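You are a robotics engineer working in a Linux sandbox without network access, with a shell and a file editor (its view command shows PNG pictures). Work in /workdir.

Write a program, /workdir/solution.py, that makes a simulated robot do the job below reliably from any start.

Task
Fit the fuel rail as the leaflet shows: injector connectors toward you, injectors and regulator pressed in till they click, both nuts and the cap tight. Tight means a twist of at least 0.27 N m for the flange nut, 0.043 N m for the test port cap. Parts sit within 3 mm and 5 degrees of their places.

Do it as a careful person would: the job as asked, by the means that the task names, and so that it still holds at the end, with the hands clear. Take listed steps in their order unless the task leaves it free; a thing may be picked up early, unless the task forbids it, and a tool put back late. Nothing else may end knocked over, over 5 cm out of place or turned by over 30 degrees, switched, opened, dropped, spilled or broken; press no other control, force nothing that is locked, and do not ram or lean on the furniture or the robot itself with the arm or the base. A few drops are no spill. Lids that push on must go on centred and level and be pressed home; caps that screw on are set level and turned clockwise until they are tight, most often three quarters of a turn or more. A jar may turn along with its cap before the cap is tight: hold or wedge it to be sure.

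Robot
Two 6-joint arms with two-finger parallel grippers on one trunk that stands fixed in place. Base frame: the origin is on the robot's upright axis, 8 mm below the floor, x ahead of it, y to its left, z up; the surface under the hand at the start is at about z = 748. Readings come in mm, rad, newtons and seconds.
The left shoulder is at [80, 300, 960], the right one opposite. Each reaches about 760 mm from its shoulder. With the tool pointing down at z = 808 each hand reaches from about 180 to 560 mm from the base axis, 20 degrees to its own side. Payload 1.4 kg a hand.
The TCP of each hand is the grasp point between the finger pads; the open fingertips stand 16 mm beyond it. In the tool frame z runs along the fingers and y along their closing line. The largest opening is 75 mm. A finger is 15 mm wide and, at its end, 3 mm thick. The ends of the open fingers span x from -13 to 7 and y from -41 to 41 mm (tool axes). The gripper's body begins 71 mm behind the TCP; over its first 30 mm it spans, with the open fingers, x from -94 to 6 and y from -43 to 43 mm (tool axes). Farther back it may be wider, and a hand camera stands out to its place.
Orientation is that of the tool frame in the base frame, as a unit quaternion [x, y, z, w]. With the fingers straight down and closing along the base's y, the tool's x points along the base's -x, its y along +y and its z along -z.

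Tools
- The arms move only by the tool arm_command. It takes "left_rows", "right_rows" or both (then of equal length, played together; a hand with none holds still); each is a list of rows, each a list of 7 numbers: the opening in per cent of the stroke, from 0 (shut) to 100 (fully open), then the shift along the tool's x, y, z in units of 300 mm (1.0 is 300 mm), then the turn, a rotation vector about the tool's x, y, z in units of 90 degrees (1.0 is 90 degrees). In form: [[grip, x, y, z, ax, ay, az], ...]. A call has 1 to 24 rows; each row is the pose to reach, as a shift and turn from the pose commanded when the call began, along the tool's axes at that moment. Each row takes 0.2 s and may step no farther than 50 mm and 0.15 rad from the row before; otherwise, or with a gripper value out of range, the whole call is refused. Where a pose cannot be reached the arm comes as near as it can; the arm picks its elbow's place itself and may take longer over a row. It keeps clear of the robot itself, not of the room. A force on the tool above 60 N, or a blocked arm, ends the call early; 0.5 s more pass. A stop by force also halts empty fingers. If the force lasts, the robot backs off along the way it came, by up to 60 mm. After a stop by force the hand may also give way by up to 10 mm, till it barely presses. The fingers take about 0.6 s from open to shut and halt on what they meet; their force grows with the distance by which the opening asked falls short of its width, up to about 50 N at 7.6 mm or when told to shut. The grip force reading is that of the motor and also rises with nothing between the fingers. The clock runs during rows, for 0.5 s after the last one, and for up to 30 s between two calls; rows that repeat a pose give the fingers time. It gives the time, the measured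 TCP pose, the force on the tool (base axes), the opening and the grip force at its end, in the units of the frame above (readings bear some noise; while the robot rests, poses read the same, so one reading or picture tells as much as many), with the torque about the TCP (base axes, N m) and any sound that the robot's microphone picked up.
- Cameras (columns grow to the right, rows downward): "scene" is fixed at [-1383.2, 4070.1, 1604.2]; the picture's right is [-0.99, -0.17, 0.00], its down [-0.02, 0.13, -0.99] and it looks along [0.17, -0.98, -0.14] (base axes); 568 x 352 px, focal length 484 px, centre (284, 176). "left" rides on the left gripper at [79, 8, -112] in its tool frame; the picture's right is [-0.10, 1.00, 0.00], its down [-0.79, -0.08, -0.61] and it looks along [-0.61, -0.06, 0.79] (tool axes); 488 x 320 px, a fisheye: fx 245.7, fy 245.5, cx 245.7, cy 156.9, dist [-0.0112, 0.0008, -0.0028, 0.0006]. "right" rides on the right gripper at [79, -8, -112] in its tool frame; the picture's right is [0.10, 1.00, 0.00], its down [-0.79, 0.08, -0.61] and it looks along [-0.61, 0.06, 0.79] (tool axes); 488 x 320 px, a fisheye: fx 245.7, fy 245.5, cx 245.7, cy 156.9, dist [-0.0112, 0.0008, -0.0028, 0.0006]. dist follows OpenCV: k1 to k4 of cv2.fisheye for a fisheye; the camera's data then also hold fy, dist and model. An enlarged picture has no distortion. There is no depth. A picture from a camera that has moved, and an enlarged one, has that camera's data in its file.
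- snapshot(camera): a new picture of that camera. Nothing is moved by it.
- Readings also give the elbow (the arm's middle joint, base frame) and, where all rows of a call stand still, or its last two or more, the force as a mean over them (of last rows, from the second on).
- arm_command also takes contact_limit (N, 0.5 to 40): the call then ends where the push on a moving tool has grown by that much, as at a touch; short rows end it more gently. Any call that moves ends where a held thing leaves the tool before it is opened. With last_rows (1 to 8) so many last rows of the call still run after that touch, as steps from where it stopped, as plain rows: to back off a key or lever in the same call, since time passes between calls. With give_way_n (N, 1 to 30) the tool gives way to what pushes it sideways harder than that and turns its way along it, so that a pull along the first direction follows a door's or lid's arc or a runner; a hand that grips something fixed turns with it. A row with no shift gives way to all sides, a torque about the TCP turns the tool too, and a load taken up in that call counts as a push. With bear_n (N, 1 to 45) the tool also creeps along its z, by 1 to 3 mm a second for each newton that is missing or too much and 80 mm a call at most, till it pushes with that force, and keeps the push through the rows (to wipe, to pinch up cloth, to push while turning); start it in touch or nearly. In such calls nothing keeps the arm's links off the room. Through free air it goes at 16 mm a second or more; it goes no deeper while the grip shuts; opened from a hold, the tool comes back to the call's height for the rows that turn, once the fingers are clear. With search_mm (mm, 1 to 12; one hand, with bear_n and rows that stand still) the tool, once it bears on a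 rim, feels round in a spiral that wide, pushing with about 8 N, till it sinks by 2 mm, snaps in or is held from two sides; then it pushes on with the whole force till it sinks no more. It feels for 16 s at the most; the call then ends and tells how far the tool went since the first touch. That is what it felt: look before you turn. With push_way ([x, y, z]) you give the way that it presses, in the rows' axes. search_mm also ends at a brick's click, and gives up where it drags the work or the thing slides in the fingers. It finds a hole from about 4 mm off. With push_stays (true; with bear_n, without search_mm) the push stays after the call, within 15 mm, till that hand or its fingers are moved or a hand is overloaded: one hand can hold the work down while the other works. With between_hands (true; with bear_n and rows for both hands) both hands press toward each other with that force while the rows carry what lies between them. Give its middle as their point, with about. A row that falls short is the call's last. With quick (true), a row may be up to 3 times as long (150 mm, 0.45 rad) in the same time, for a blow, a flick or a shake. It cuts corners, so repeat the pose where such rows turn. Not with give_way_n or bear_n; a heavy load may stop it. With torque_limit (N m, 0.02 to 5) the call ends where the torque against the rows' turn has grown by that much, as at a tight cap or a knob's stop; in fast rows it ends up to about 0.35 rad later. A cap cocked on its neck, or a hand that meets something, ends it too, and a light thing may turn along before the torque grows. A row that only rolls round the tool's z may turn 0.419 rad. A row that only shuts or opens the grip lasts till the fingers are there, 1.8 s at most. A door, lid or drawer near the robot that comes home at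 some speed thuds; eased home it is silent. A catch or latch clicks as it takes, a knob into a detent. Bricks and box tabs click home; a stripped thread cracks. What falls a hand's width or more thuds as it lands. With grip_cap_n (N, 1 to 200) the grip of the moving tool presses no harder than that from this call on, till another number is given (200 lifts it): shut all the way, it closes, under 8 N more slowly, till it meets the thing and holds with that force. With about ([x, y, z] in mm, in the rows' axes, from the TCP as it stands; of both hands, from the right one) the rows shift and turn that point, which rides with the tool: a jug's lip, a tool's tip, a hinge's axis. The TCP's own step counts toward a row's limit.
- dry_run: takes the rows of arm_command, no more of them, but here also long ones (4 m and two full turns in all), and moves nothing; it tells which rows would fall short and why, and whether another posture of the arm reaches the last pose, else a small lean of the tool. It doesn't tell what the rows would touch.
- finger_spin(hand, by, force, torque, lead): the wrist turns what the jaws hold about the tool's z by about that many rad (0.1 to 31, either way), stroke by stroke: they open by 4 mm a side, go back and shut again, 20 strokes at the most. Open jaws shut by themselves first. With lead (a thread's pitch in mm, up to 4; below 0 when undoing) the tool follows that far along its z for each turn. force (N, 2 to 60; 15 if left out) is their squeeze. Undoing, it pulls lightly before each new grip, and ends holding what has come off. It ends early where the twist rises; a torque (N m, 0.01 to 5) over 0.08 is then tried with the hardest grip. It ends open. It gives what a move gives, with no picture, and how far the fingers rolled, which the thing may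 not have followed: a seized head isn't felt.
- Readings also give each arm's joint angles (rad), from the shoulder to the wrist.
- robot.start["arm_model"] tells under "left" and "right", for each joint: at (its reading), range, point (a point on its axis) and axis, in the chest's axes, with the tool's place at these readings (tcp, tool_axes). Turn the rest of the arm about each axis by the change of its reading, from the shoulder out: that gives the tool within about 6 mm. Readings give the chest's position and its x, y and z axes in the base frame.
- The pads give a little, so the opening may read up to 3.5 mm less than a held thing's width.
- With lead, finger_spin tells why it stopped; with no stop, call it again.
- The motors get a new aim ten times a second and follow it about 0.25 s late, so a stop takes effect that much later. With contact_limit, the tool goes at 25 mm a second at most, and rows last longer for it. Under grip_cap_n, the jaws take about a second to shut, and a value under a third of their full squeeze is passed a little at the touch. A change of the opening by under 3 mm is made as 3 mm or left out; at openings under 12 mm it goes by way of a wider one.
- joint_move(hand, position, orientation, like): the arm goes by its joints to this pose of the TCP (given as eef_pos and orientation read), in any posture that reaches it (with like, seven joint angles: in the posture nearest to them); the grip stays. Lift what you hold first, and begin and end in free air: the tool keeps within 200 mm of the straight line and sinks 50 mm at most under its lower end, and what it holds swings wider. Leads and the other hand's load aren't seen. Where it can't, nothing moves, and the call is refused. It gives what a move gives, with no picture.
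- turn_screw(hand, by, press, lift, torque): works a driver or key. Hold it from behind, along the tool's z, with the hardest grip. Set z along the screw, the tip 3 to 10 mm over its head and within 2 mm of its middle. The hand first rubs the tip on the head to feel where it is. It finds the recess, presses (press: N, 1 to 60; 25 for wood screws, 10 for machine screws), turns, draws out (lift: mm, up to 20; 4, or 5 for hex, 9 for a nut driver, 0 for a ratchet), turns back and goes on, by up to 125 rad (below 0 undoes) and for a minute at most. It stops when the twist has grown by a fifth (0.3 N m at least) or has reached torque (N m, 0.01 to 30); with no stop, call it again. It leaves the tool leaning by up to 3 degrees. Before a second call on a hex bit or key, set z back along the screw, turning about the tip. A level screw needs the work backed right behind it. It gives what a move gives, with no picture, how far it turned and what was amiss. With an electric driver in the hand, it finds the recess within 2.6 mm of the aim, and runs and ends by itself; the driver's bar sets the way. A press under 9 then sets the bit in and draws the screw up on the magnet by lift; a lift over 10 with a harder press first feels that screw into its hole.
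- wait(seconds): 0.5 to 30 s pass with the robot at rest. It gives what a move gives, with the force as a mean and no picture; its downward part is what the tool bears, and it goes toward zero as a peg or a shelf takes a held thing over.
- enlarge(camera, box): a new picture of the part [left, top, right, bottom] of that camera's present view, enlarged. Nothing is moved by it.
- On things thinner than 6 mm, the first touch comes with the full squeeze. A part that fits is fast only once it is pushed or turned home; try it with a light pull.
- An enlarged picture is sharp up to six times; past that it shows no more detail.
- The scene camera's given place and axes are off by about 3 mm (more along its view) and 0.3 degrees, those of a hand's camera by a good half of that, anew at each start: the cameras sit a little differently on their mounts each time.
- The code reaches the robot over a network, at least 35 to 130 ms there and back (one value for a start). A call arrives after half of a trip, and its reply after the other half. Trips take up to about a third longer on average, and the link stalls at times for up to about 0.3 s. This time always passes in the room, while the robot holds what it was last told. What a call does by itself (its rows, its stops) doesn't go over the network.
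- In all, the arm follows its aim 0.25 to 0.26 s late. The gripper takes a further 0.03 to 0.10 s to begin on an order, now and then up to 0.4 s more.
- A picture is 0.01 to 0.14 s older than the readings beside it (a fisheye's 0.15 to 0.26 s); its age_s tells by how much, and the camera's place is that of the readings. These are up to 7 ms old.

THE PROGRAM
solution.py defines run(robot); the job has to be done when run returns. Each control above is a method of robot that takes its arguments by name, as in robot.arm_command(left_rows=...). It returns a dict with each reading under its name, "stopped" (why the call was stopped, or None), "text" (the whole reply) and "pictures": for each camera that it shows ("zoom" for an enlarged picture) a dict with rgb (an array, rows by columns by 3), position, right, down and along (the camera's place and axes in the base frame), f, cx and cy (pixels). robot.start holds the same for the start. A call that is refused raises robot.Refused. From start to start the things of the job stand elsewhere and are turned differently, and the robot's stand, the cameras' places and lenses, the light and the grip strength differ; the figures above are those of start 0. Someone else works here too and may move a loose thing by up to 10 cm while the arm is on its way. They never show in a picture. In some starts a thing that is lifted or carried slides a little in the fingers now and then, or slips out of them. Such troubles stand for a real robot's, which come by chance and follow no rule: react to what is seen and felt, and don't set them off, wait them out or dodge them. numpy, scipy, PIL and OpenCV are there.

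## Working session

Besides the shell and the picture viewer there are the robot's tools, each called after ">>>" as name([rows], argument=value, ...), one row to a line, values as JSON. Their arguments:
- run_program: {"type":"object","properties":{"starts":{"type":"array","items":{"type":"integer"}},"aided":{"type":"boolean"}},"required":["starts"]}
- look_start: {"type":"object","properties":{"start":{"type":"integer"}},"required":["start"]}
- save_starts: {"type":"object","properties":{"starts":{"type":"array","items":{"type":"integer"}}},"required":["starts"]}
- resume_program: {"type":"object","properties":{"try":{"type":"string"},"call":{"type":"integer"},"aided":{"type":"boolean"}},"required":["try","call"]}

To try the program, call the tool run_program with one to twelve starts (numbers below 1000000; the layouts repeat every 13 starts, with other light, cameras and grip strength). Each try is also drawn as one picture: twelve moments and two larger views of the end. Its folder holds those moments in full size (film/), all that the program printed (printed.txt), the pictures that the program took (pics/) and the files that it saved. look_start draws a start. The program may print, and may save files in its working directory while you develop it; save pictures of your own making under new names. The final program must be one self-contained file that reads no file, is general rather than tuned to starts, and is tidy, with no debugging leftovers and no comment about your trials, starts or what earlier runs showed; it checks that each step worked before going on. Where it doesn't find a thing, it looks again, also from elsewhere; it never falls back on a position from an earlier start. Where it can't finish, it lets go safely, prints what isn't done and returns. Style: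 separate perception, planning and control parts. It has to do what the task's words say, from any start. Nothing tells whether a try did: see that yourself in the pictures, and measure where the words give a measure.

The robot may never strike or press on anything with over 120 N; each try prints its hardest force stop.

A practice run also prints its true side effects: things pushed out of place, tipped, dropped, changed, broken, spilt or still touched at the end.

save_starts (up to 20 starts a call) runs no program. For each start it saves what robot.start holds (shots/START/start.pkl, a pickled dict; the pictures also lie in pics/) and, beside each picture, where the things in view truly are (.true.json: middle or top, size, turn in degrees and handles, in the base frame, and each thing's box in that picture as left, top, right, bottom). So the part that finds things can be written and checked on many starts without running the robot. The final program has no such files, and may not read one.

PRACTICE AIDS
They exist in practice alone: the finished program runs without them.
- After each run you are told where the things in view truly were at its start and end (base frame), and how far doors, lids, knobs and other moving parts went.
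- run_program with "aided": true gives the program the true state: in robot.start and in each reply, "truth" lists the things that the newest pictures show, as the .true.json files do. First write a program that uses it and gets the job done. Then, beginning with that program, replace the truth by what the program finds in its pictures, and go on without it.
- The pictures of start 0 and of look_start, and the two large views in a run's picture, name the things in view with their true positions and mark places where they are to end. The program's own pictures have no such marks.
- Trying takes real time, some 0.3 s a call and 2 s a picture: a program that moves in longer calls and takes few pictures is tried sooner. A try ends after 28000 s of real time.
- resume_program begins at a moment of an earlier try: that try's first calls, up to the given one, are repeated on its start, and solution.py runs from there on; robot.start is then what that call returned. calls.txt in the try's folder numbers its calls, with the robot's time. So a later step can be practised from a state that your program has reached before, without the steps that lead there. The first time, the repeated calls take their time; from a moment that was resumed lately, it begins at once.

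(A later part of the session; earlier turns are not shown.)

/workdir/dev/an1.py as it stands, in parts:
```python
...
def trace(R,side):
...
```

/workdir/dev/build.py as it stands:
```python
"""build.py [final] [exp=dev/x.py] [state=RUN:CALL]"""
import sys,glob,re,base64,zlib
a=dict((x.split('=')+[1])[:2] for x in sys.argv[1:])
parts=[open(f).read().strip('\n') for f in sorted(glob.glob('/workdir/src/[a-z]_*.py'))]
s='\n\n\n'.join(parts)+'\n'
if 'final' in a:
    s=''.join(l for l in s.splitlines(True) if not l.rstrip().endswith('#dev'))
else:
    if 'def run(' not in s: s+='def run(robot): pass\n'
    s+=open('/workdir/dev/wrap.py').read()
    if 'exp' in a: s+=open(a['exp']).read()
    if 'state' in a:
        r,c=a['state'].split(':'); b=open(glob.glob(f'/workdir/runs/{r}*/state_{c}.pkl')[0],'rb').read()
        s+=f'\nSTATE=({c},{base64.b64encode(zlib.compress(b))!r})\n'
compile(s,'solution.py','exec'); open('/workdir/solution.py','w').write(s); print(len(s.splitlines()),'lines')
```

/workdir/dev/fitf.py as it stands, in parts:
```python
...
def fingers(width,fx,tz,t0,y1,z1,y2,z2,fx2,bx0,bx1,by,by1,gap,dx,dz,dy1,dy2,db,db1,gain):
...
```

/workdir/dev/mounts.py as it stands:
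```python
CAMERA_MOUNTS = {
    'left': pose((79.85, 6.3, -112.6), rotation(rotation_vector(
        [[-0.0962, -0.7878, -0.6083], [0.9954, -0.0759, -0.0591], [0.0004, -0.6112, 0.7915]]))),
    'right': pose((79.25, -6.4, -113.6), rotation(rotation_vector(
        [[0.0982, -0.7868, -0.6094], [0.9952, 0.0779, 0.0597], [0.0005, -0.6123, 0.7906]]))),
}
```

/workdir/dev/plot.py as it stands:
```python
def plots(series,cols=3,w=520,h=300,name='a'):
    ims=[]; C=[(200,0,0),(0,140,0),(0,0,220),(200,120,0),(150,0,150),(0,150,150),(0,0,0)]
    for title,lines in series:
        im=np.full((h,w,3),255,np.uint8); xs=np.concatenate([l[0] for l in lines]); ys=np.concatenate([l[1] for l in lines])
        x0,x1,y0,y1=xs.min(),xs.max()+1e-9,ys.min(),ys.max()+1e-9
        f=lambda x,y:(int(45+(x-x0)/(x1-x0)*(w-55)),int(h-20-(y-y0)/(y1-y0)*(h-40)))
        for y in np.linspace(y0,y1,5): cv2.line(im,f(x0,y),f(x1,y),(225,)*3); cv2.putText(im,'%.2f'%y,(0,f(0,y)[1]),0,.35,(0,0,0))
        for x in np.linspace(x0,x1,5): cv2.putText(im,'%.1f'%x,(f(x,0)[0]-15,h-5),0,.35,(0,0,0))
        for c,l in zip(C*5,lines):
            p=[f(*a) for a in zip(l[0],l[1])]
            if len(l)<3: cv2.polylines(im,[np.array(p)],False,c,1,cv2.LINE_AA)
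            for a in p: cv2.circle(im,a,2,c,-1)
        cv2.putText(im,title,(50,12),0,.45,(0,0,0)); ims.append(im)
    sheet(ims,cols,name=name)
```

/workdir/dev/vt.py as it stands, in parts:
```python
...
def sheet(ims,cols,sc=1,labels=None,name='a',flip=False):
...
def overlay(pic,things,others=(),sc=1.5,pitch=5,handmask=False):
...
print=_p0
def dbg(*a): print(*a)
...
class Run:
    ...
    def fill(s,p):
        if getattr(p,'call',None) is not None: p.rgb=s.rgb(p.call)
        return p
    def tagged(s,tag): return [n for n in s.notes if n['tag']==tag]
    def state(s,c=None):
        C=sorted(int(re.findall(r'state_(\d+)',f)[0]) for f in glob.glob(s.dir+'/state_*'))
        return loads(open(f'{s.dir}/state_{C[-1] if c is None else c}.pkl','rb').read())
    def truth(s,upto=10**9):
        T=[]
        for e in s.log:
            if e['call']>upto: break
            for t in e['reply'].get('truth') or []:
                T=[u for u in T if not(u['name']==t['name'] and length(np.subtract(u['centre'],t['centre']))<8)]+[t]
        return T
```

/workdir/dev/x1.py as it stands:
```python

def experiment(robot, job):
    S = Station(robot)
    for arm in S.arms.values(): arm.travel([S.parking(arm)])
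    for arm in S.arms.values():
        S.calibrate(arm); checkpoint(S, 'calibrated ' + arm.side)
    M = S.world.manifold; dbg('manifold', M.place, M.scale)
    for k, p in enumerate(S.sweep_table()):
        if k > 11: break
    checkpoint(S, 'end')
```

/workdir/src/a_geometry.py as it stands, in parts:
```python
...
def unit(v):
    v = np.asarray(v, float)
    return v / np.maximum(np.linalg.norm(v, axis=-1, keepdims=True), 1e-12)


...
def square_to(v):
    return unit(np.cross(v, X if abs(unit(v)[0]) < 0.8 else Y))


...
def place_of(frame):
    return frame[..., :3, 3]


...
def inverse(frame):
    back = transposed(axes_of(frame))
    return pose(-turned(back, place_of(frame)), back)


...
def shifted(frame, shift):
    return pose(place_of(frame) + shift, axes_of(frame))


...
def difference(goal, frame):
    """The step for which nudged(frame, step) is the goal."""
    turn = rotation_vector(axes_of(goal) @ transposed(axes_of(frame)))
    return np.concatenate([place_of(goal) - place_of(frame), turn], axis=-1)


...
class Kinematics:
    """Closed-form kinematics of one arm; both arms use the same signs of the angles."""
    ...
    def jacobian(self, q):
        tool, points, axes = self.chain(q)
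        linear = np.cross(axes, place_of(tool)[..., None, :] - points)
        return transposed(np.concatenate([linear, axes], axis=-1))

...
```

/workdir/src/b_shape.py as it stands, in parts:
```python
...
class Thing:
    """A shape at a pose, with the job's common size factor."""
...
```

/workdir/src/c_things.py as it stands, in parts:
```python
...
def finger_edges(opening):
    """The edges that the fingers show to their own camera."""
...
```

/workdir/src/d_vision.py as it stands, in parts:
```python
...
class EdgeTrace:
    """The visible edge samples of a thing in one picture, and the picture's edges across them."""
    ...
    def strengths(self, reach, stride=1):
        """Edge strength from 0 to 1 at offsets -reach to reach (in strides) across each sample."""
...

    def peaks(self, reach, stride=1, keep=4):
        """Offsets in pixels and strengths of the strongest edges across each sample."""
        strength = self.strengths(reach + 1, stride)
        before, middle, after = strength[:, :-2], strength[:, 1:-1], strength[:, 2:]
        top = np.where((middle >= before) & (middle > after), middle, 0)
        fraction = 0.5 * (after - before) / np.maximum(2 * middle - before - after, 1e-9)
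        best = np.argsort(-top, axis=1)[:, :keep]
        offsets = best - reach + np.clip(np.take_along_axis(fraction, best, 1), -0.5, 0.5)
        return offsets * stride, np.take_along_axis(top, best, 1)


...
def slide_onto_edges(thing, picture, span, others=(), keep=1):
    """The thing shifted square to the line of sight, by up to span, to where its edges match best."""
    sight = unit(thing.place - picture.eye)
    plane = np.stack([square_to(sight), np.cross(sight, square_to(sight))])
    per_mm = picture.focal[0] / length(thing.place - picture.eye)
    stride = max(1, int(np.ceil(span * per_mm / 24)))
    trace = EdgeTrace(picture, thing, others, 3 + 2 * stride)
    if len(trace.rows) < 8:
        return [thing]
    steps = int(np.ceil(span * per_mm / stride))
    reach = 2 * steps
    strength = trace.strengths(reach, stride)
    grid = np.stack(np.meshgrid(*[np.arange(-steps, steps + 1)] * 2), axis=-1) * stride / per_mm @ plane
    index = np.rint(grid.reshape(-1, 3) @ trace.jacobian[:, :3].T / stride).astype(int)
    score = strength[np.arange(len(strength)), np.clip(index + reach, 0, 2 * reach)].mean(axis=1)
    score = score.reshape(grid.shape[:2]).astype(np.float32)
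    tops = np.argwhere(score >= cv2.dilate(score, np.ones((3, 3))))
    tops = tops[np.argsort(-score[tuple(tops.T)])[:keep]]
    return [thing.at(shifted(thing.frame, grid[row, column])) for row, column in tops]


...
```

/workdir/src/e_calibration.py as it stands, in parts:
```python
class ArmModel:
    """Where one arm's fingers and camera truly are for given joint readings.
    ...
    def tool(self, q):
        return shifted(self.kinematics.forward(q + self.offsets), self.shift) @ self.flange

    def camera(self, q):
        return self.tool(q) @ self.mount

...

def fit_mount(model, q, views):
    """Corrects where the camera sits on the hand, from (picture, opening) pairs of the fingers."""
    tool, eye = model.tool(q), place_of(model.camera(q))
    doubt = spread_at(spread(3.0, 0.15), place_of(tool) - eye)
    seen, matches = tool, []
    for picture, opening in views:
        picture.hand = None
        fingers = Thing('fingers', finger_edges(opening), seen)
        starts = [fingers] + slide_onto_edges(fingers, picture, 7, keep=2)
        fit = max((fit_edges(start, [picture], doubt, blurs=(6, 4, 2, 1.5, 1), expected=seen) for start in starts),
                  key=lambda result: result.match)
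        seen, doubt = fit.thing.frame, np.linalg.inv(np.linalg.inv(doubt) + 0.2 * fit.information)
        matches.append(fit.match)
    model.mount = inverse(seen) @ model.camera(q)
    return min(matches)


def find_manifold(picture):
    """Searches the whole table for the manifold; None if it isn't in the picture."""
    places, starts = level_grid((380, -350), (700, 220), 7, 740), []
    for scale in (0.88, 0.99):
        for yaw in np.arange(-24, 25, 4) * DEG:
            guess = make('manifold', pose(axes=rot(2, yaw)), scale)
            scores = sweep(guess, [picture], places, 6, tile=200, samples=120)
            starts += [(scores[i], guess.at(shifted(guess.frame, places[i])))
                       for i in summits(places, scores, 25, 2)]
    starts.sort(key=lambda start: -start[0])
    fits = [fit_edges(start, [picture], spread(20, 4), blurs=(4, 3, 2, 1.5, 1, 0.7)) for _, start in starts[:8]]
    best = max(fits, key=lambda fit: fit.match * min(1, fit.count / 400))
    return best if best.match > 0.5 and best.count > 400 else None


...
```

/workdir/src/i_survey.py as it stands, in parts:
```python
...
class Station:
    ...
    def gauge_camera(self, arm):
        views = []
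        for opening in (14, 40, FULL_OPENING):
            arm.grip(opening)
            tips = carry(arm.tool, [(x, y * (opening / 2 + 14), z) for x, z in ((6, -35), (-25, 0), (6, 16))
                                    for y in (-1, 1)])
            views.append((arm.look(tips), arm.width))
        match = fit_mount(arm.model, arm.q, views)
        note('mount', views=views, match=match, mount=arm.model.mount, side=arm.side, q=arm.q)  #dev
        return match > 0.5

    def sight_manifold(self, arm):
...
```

View /workdir/pics/a.png

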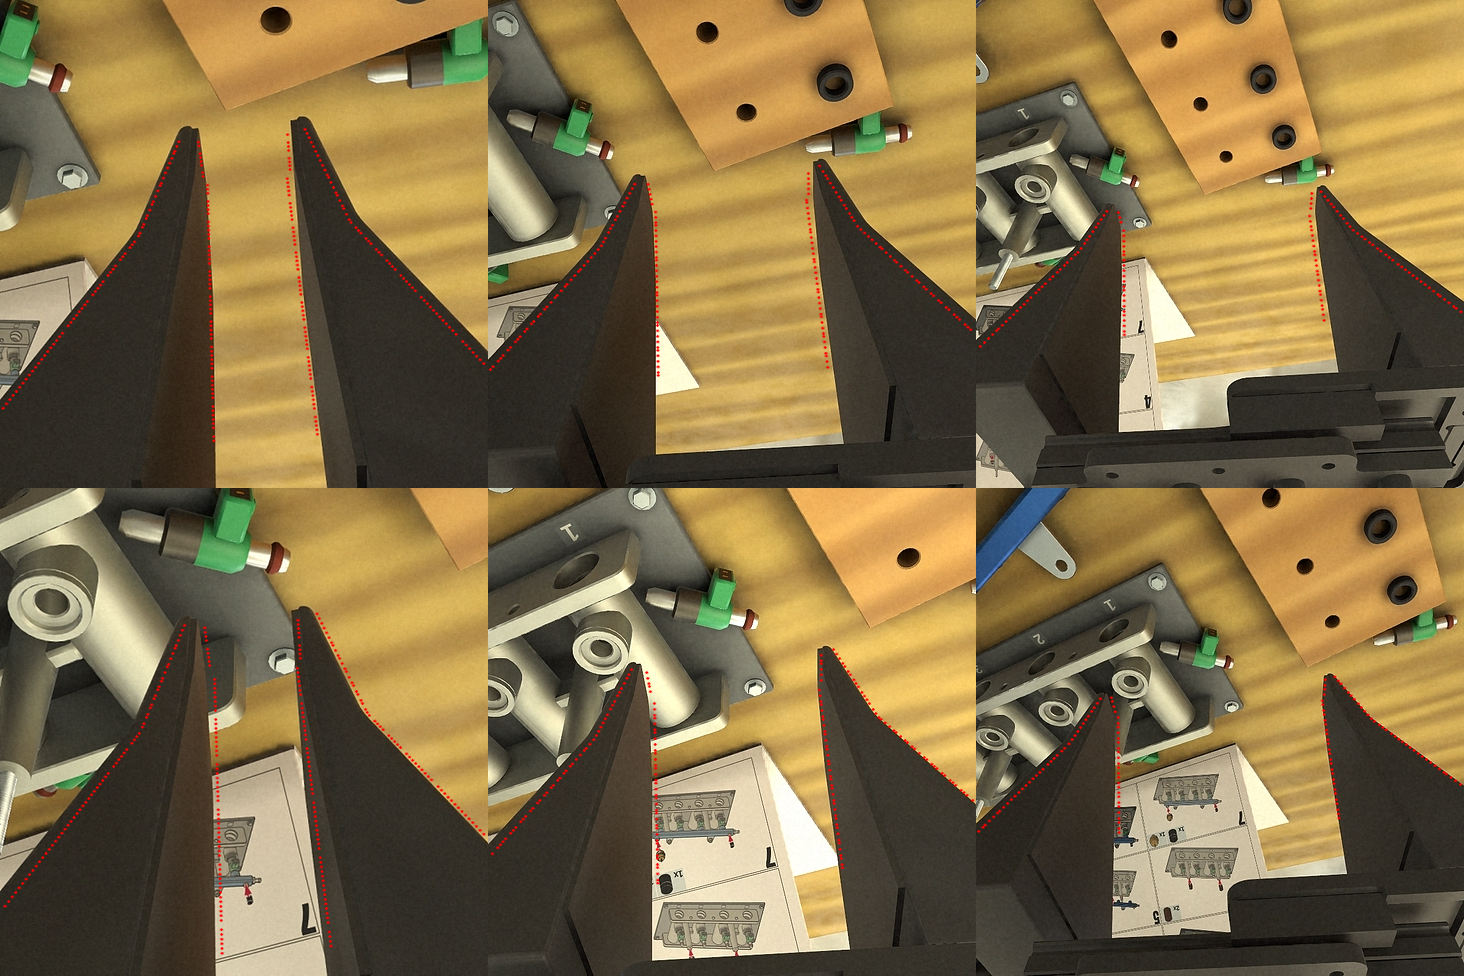

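```bash
cd /workdir && python3 - <<'E'
s=open('src/d_vision.py').read()
s=s.replace('''    def peaks(self''','''    def shift_scores(self, shifts, stride):
        """The summed edge strength under the samples for each of some small shifts of the thing."""
        index = np.rint(shifts @ self.jacobian[:, :3].T / stride).astype(int)
        reach = np.abs(index).max(initial=0)
        return self.strengths(reach, stride)[np.arange(len(self.rows)), index + reach].sum(axis=1)

    def peaks(self''')
a=s.index("    reach = 2 * steps\n"); b=s.index("    tops = np.argwhere")
s=s[:a]+'''    grid = np.stack(np.meshgrid(*[np.arange(-steps, steps + 1)] * 2), axis=-1) * stride / per_mm @ plane
    score = trace.shift_scores(grid.reshape(-1, 3), stride).reshape(grid.shape[:2]).astype(np.float32)
'''+s[b:]
open('src/d_vision.py','w').write(s)
s=open('src/e_calibration.py').read()
a=s.index("def fit_mount"); b=s.index("def find_manifold")
s=s[:a]+'''def fit_mount(model, q, views):
    """Corrects where the camera sits on the hand, from (picture, opening) pairs of the fingers."""
    seen = model.tool(q)
    for picture, _ in views:
        picture.hand = None
    for step, count, stride in ((0.55, 13, 3), (0.25, 6, 1), (0.08, 5, 1)):
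        ticks = step * np.arange(-count, count + 1)
        shifts = np.stack(np.meshgrid(ticks, ticks, ticks), axis=-1).reshape(-1, 3)
        traces = [EdgeTrace(picture, Thing('fingers', finger_edges(opening), seen), (), 6 * stride)
                  for picture, opening in views]
        scores = sum(trace.shift_scores(shifts, stride) for trace in traces) / sum(len(t.rows) for t in traces)
        seen = shifted(seen, shifts[scores.argmax()])
    if scores.max() > 0.55:
        model.mount = inverse(seen) @ model.camera(q)
    return scores.max() > 0.55


'''+s[b:]
s=s.replace("    if scores.max() > 0.55:\n","    dbg('mount', scores.max())  #dev\n    if scores.max() > 0.55:\n")
open('src/e_calibration.py','w').write(s)
s=open('src/i_survey.py').read()
s=s.replace("        return match > 0.5\n","        return match\n")
open('src/i_survey.py','w').write(s)
E
python3 - <<'E'
exec(open('/workdir/dev/vt.py').read())
ims=[]
for n in ('019_start0','019_start1','019_start2','019_start3','014'):
    R=Run(n)
    for m in R.tagged('mount'):
        M=ArmModel(Kinematics(m['side']),m['q'],CAMERA_MOUNTS[m['side']])
        for p,w in m['views']: R.fill(p); p.camera=M.camera(m['q'])
        t=time.time(); fit_mount(M,m['q'],m['views'])
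        print(n,difference(M.mount,CAMERA_MOUNTS[m['side']])[:3],difference(m['mount'],CAMERA_MOUNTS[m['side']])[:3],time.time()-t)
        if n[-1] in '01' and len(ims)<6:
          for p,w in m['views']: ims.append(overlay(p,[Thing('f',finger_edges(w),p.camera@inverse(M.mount))],sc=1))
sheet(ims,3)
E
```

```text
mount 0.8204985
019_start0 [ 2.49  0.29 -2.45] [ 3.34  0.01 -1.67] 0.06482362747192383
mount 0.8974043
019_start1 [-1.12 -0.44 -1.3 ] [ 3.34 -0.03 -5.44] 0.05590057373046875
mount 0.871882
019_start1 [-1.26 -0.37 -1.2 ] [ 0.5  -1.67 -1.61] 0.06426358222961426
mount 0.82522905
019_start2 [-1.92  1.2   4.17] [-1.7   1.35  2.53] 0.05514407157897949
mount 0.8263359
019_start3 [-2.28  1.86  2.13] [-2.74  1.9   2.26] 0.05438828468322754
mount 0.8405265
014 [-0.84  1.27  1.85] [-1.66  1.46  2.41] 0.054175376892089844
mount 0.83884394
014 [ 2.04 -1.96  0.71] [ 4.3  -3.18 -1.36] 0.05507516860961914
```

View /workdir/pics/a.png

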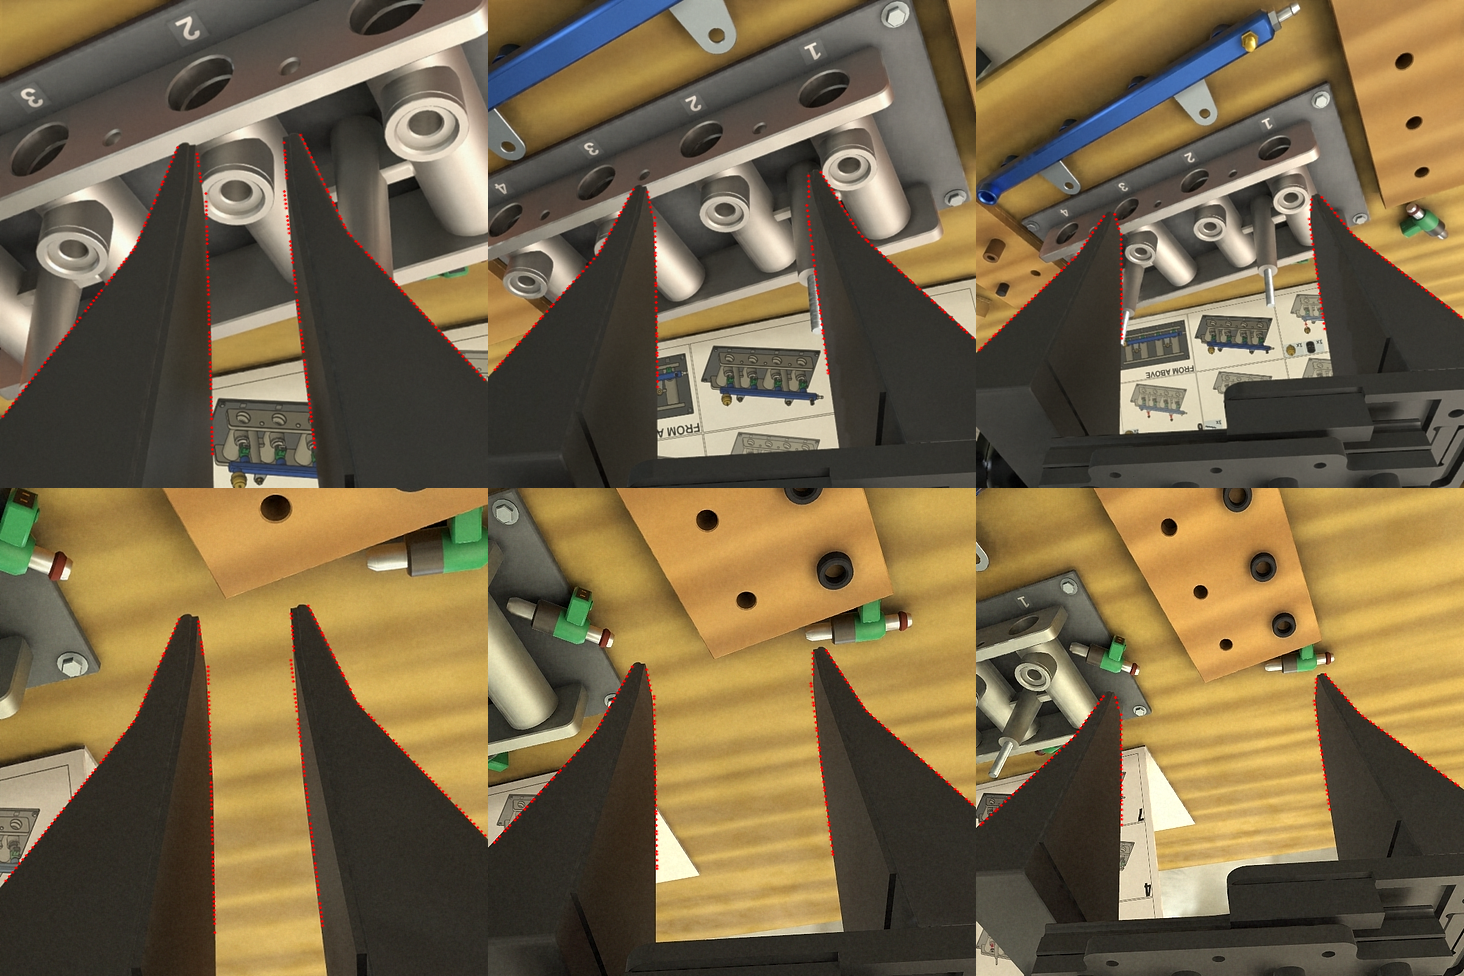

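```bash
cd /workdir && python3 - <<'E'
exec(open('/workdir/dev/vt.py').read())
ims=[]
for n in ('019_start0','019_start1','019_start2','014','019_start3'):
    R=Run(n)
    for m in R.tagged('mount'):
        M=ArmModel(Kinematics(m['side']),m['q'],CAMERA_MOUNTS[m['side']])
        for p,w in m['views']: R.fill(p); p.camera=M.camera(m['q']); p.hand=None
        T=M.tool(m['q']); s=unit(place_of(T)-p.eye); u=square_to(s); v=np.cross(s,u); out=[]
        fit_mount(M,m['q'],m['views']); seen=p.camera@inverse(M.mount)
        g=np.stack(np.meshgrid(*[np.arange(-8,9)*.08]*2),-1).reshape(-1,2)@np.array([u,v])
        for d in np.arange(-4,4.1,.8):
            tr=[EdgeTrace(p,Thing('f',finger_edges(w),shifted(seen,d*s)),(),6) for p,w in m['views']]
            out.append(sum(t.shift_scores(g,1) for t in tr).max()/sum(len(t.rows) for t in tr))
        print(n,m['side'],np.array(out),[w for p,w in m['views']])
        if n in('019_start2','014') and m['side']=='left':
          for p,w in m['views']: ims.append(overlay(p,[Thing('f',finger_edges(w),p.camera@inverse(M.mount))],sc=1,pitch=12))
sheet(ims,3)
E
```

```text
mount 0.8204985
019_start0 left [0.69 0.73 0.78 0.8  0.81 0.83 0.81 0.8  0.78 0.74 0.71] [14.0, 39.9, 74.9]
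mount 0.8974043
019_start1 left [0.8  0.83 0.86 0.89 0.9  0.9  0.89 0.86 0.82 0.77 0.71] [14.5, 40.3, 75.1]
mount 0.871882
019_start1 left [0.69 0.75 0.8  0.84 0.87 0.86 0.85 0.83 0.79 0.75 0.72] [13.9, 40.0, 74.8]
mount 0.82522905
019_start2 left [0.57 0.62 0.67 0.73 0.79 0.82 0.84 0.85 0.82 0.8  0.78] [13.9, 39.8, 74.8]
mount 0.8405265
014 left [0.75 0.79 0.82 0.84 0.84 0.83 0.82 0.79 0.75 0.7  0.68] [13.9, 39.8, 74.8]
mount 0.83884394
014 right [0.73 0.78 0.82 0.83 0.84 0.83 0.82 0.79 0.76 0.72 0.68] [14.1, 40.2, 75.0]
mount 0.8263359
019_start3 left [0.69 0.75 0.78 0.81 0.83 0.82 0.81 0.79 0.74 0.7  0.65] [14.1, 40.0, 74.9]
```

View /workdir/pics/a.png

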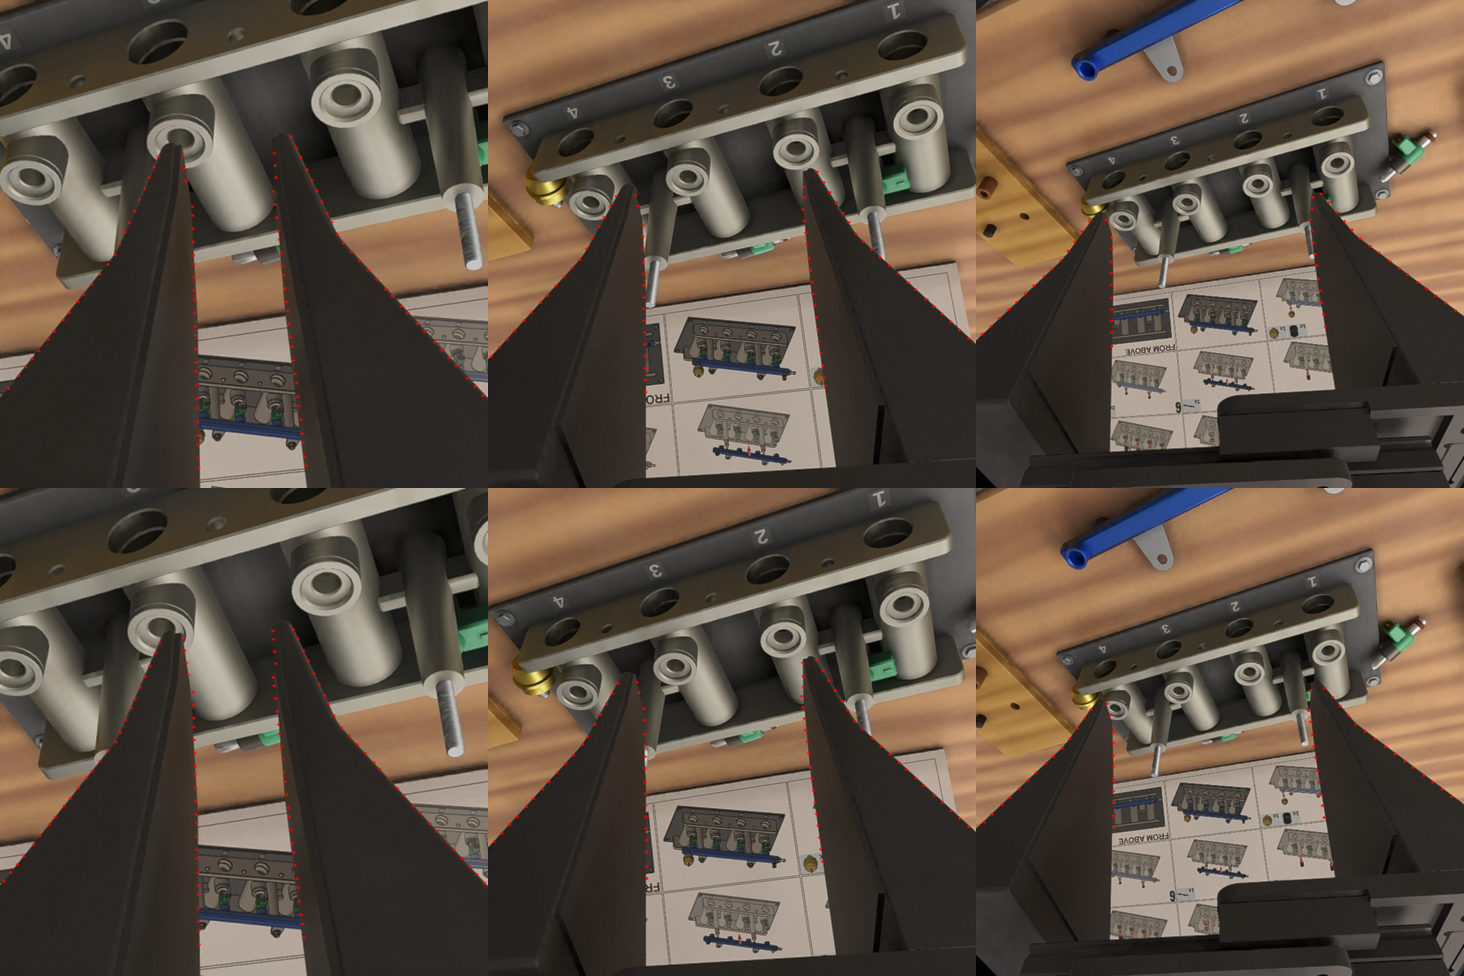

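```bash
cd /workdir && sed -i 's/((0.55, 13, 3), (0.25, 6, 1), (0.08, 5, 1))/((0.55, 13, 3), (0.3, 10, 1), (0.2, 8, 1), (0.08, 5, 1))/' src/e_calibration.py && python3 dev/build.py exp=dev/x1.py
```

```text
1625 lines
```

>>> run_program(starts=[0,1], aided=true)

```text
start 0: the program ran to its end; ended at 212 s after 102 calls; force stops 0; side effects: none; picture: runs/020_start0/film.png
truly, at the start (base frame, mm): injector seal middle [384.0, 270.0, 783.0], turned -88.0 degrees; injector seal middle [448.0, 273.0, 783.0], turned -88.0 degrees; injector seal middle [512.0, 275.0, 783.0], turned -88.0 degrees; injector seal middle [576.0, 277.0, 783.0], turned -88.0 degrees; fuel rail middle [411.0, -49.0, 773.0], turned -85.0 degrees; rail spacer middle [414.0, -302.0, 783.0], turned -87.0 degrees; rail spacer middle [478.0, -300.0, 783.0], turned -87.0 degrees; green injector middle [504.0, 381.0, 759.0], turned 49.0 degrees; green injector middle [665.0, 383.0, 759.0], turned 112.0 degrees; green injector middle [682.0, 211.0, 759.0], turned -63.0 degrees; flange nut middle [417.0, -371.0, 774.0], turned -87.0 degrees; flange nut middle [481.0, -368.0, 774.0], turned -87.0 degrees; pressure regulator middle [384.0, -466.0, 768.0], turned 94.0 degrees; test port cap middle [550.0, -365.0, 778.0], turned -87.0 degrees; injector block middle [482.0, 236.0, 763.0], turned -88.0 degrees; rail parts block middle [511.0, -332.0, 763.0], turned -87.0 degrees
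truly, at the end (base frame, mm): injector seal middle [448.0, 273.0, 783.0], turned -88.0 degrees; injector seal middle [512.0, 275.0, 783.0], turned -88.0 degrees; injector seal middle [576.0, 277.0, 783.0], turned -88.0 degrees; fuel rail middle [411.0, -49.0, 773.0], turned -85.0 degrees; rail spacer middle [414.0, -302.0, 783.0], turned -87.0 degrees; rail spacer middle [478.0, -300.0, 783.0], turned -87.0 degrees; green injector middle [504.0, 381.0, 759.0], turned 49.0 degrees; green injector middle [665.0, 383.0, 759.0], turned 112.0 degrees; green injector middle [682.0, 211.0, 759.0], turned -63.0 degrees; flange nut middle [417.0, -371.0, 774.0], turned -87.0 degrees; flange nut middle [481.0, -368.0, 774.0], turned -87.0 degrees; pressure regulator middle [384.0, -466.0, 768.0], turned 94.0 degrees; test port cap middle [550.0, -365.0, 778.0], turned -87.0 degrees; nut driver middle [555.0, -497.0, 826.0], turned -66.0 degrees; nut driver stand middle [555.0, -497.0, 767.0], turned -66.0 degrees; rail parts block middle [511.0, -332.0, 763.0], turned -87.0 degrees

start 1: the program ran to its end; ended at 227 s after 104 calls; force stops 0; side effects: none; picture: runs/020_start1/film.png
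truly, at the start (base frame, mm): injector seal middle [285.0, 106.0, 771.0], turned -85.0 degrees; injector seal middle [347.0, 111.0, 771.0], turned -85.0 degrees; injector seal middle [408.0, 117.0, 771.0], turned -85.0 degrees; injector seal middle [469.0, 122.0, 771.0], turned -85.0 degrees; fuel rail middle [313.0, -208.0, 762.0], turned -79.0 degrees; rail spacer middle [261.0, -496.0, 772.0], turned -88.0 degrees; rail spacer middle [322.0, -494.0, 772.0], turned -88.0 degrees; green injector middle [448.0, -65.0, 757.0], turned 136.0 degrees; green injector middle [249.0, 158.0, 749.0], turned -58.0 degrees; green injector middle [554.0, -199.0, 754.0], turned 13.0 degrees; green injector middle [524.0, 130.0, 749.0], turned 170.0 degrees; flange nut middle [263.0, -562.0, 763.0], turned -88.0 degrees; flange nut middle [325.0, -560.0, 763.0], turned -88.0 degrees; pressure regulator middle [570.0, -439.0, 757.0], turned -41.0 degrees; test port cap middle [391.0, -557.0, 767.0], turned -88.0 degrees; injector block middle [380.0, 78.0, 752.0], turned -85.0 degrees
truly, at the end (base frame, mm): injector seal middle [347.0, 111.0, 771.0], turned -85.0 degrees; injector seal middle [408.0, 117.0, 771.0], turned -85.0 degrees; injector seal middle [469.0, 122.0, 771.0], turned -85.0 degrees; fuel rail middle [313.0, -208.0, 762.0], turned -79.0 degrees; rail spacer middle [261.0, -496.0, 772.0], turned -88.0 degrees; rail spacer middle [322.0, -494.0, 772.0], turned -88.0 degrees; green injector middle [448.0, -65.0, 757.0], turned 136.0 degrees; green injector middle [249.0, 158.0, 749.0], turned -58.0 degrees; green injector middle [554.0, -199.0, 754.0], turned 13.0 degrees; green injector middle [524.0, 130.0, 749.0], turned 170.0 degrees; flange nut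 middle [263.0, -562.0, 763.0], turned -88.0 degrees; flange nut middle [325.0, -560.0, 763.0], turned -88.0 degrees; pressure regulator middle [570.0, -439.0, 757.0], turned -41.0 degrees; test port cap middle [391.0, -557.0, 767.0], turned -88.0 degrees; rail parts block middle [354.0, -526.0, 753.0], turned -88.0 degrees; small parts block middle [465.0, 836.0, 754.0], turned -92.0 degrees
```

```bash
cd /workdir; for d in runs/020*; do grep -v "^\[[0-9]*\] patch" $d/dbg.txt | cut -c1-170 | grep -v "sight.*True" ; done
```

```text
[9] mount 0.7377271
[35] CHECKPOINT 35 calibrated left cpu 7
[42] mount 0.75183624
[70] CHECKPOINT 70 calibrated right cpu 14
[70] manifold [526.52 -52.24 750.88] 0.9979658562087543
[102] CHECKPOINT 102 end cpu 15
[102] wall 149 cpu 15 calls wall 135
[9] mount 0.5579711
[36] CHECKPOINT 36 calibrated left cpu 7
[43] mount 0.73050904
[70] CHECKPOINT 70 calibrated right cpu 15
[70] manifold [ 416.86 -254.62  740.12] 0.9597360551044793
[104] CHECKPOINT 104 end cpu 16
[104] wall 157 cpu 16 calls wall 142
```

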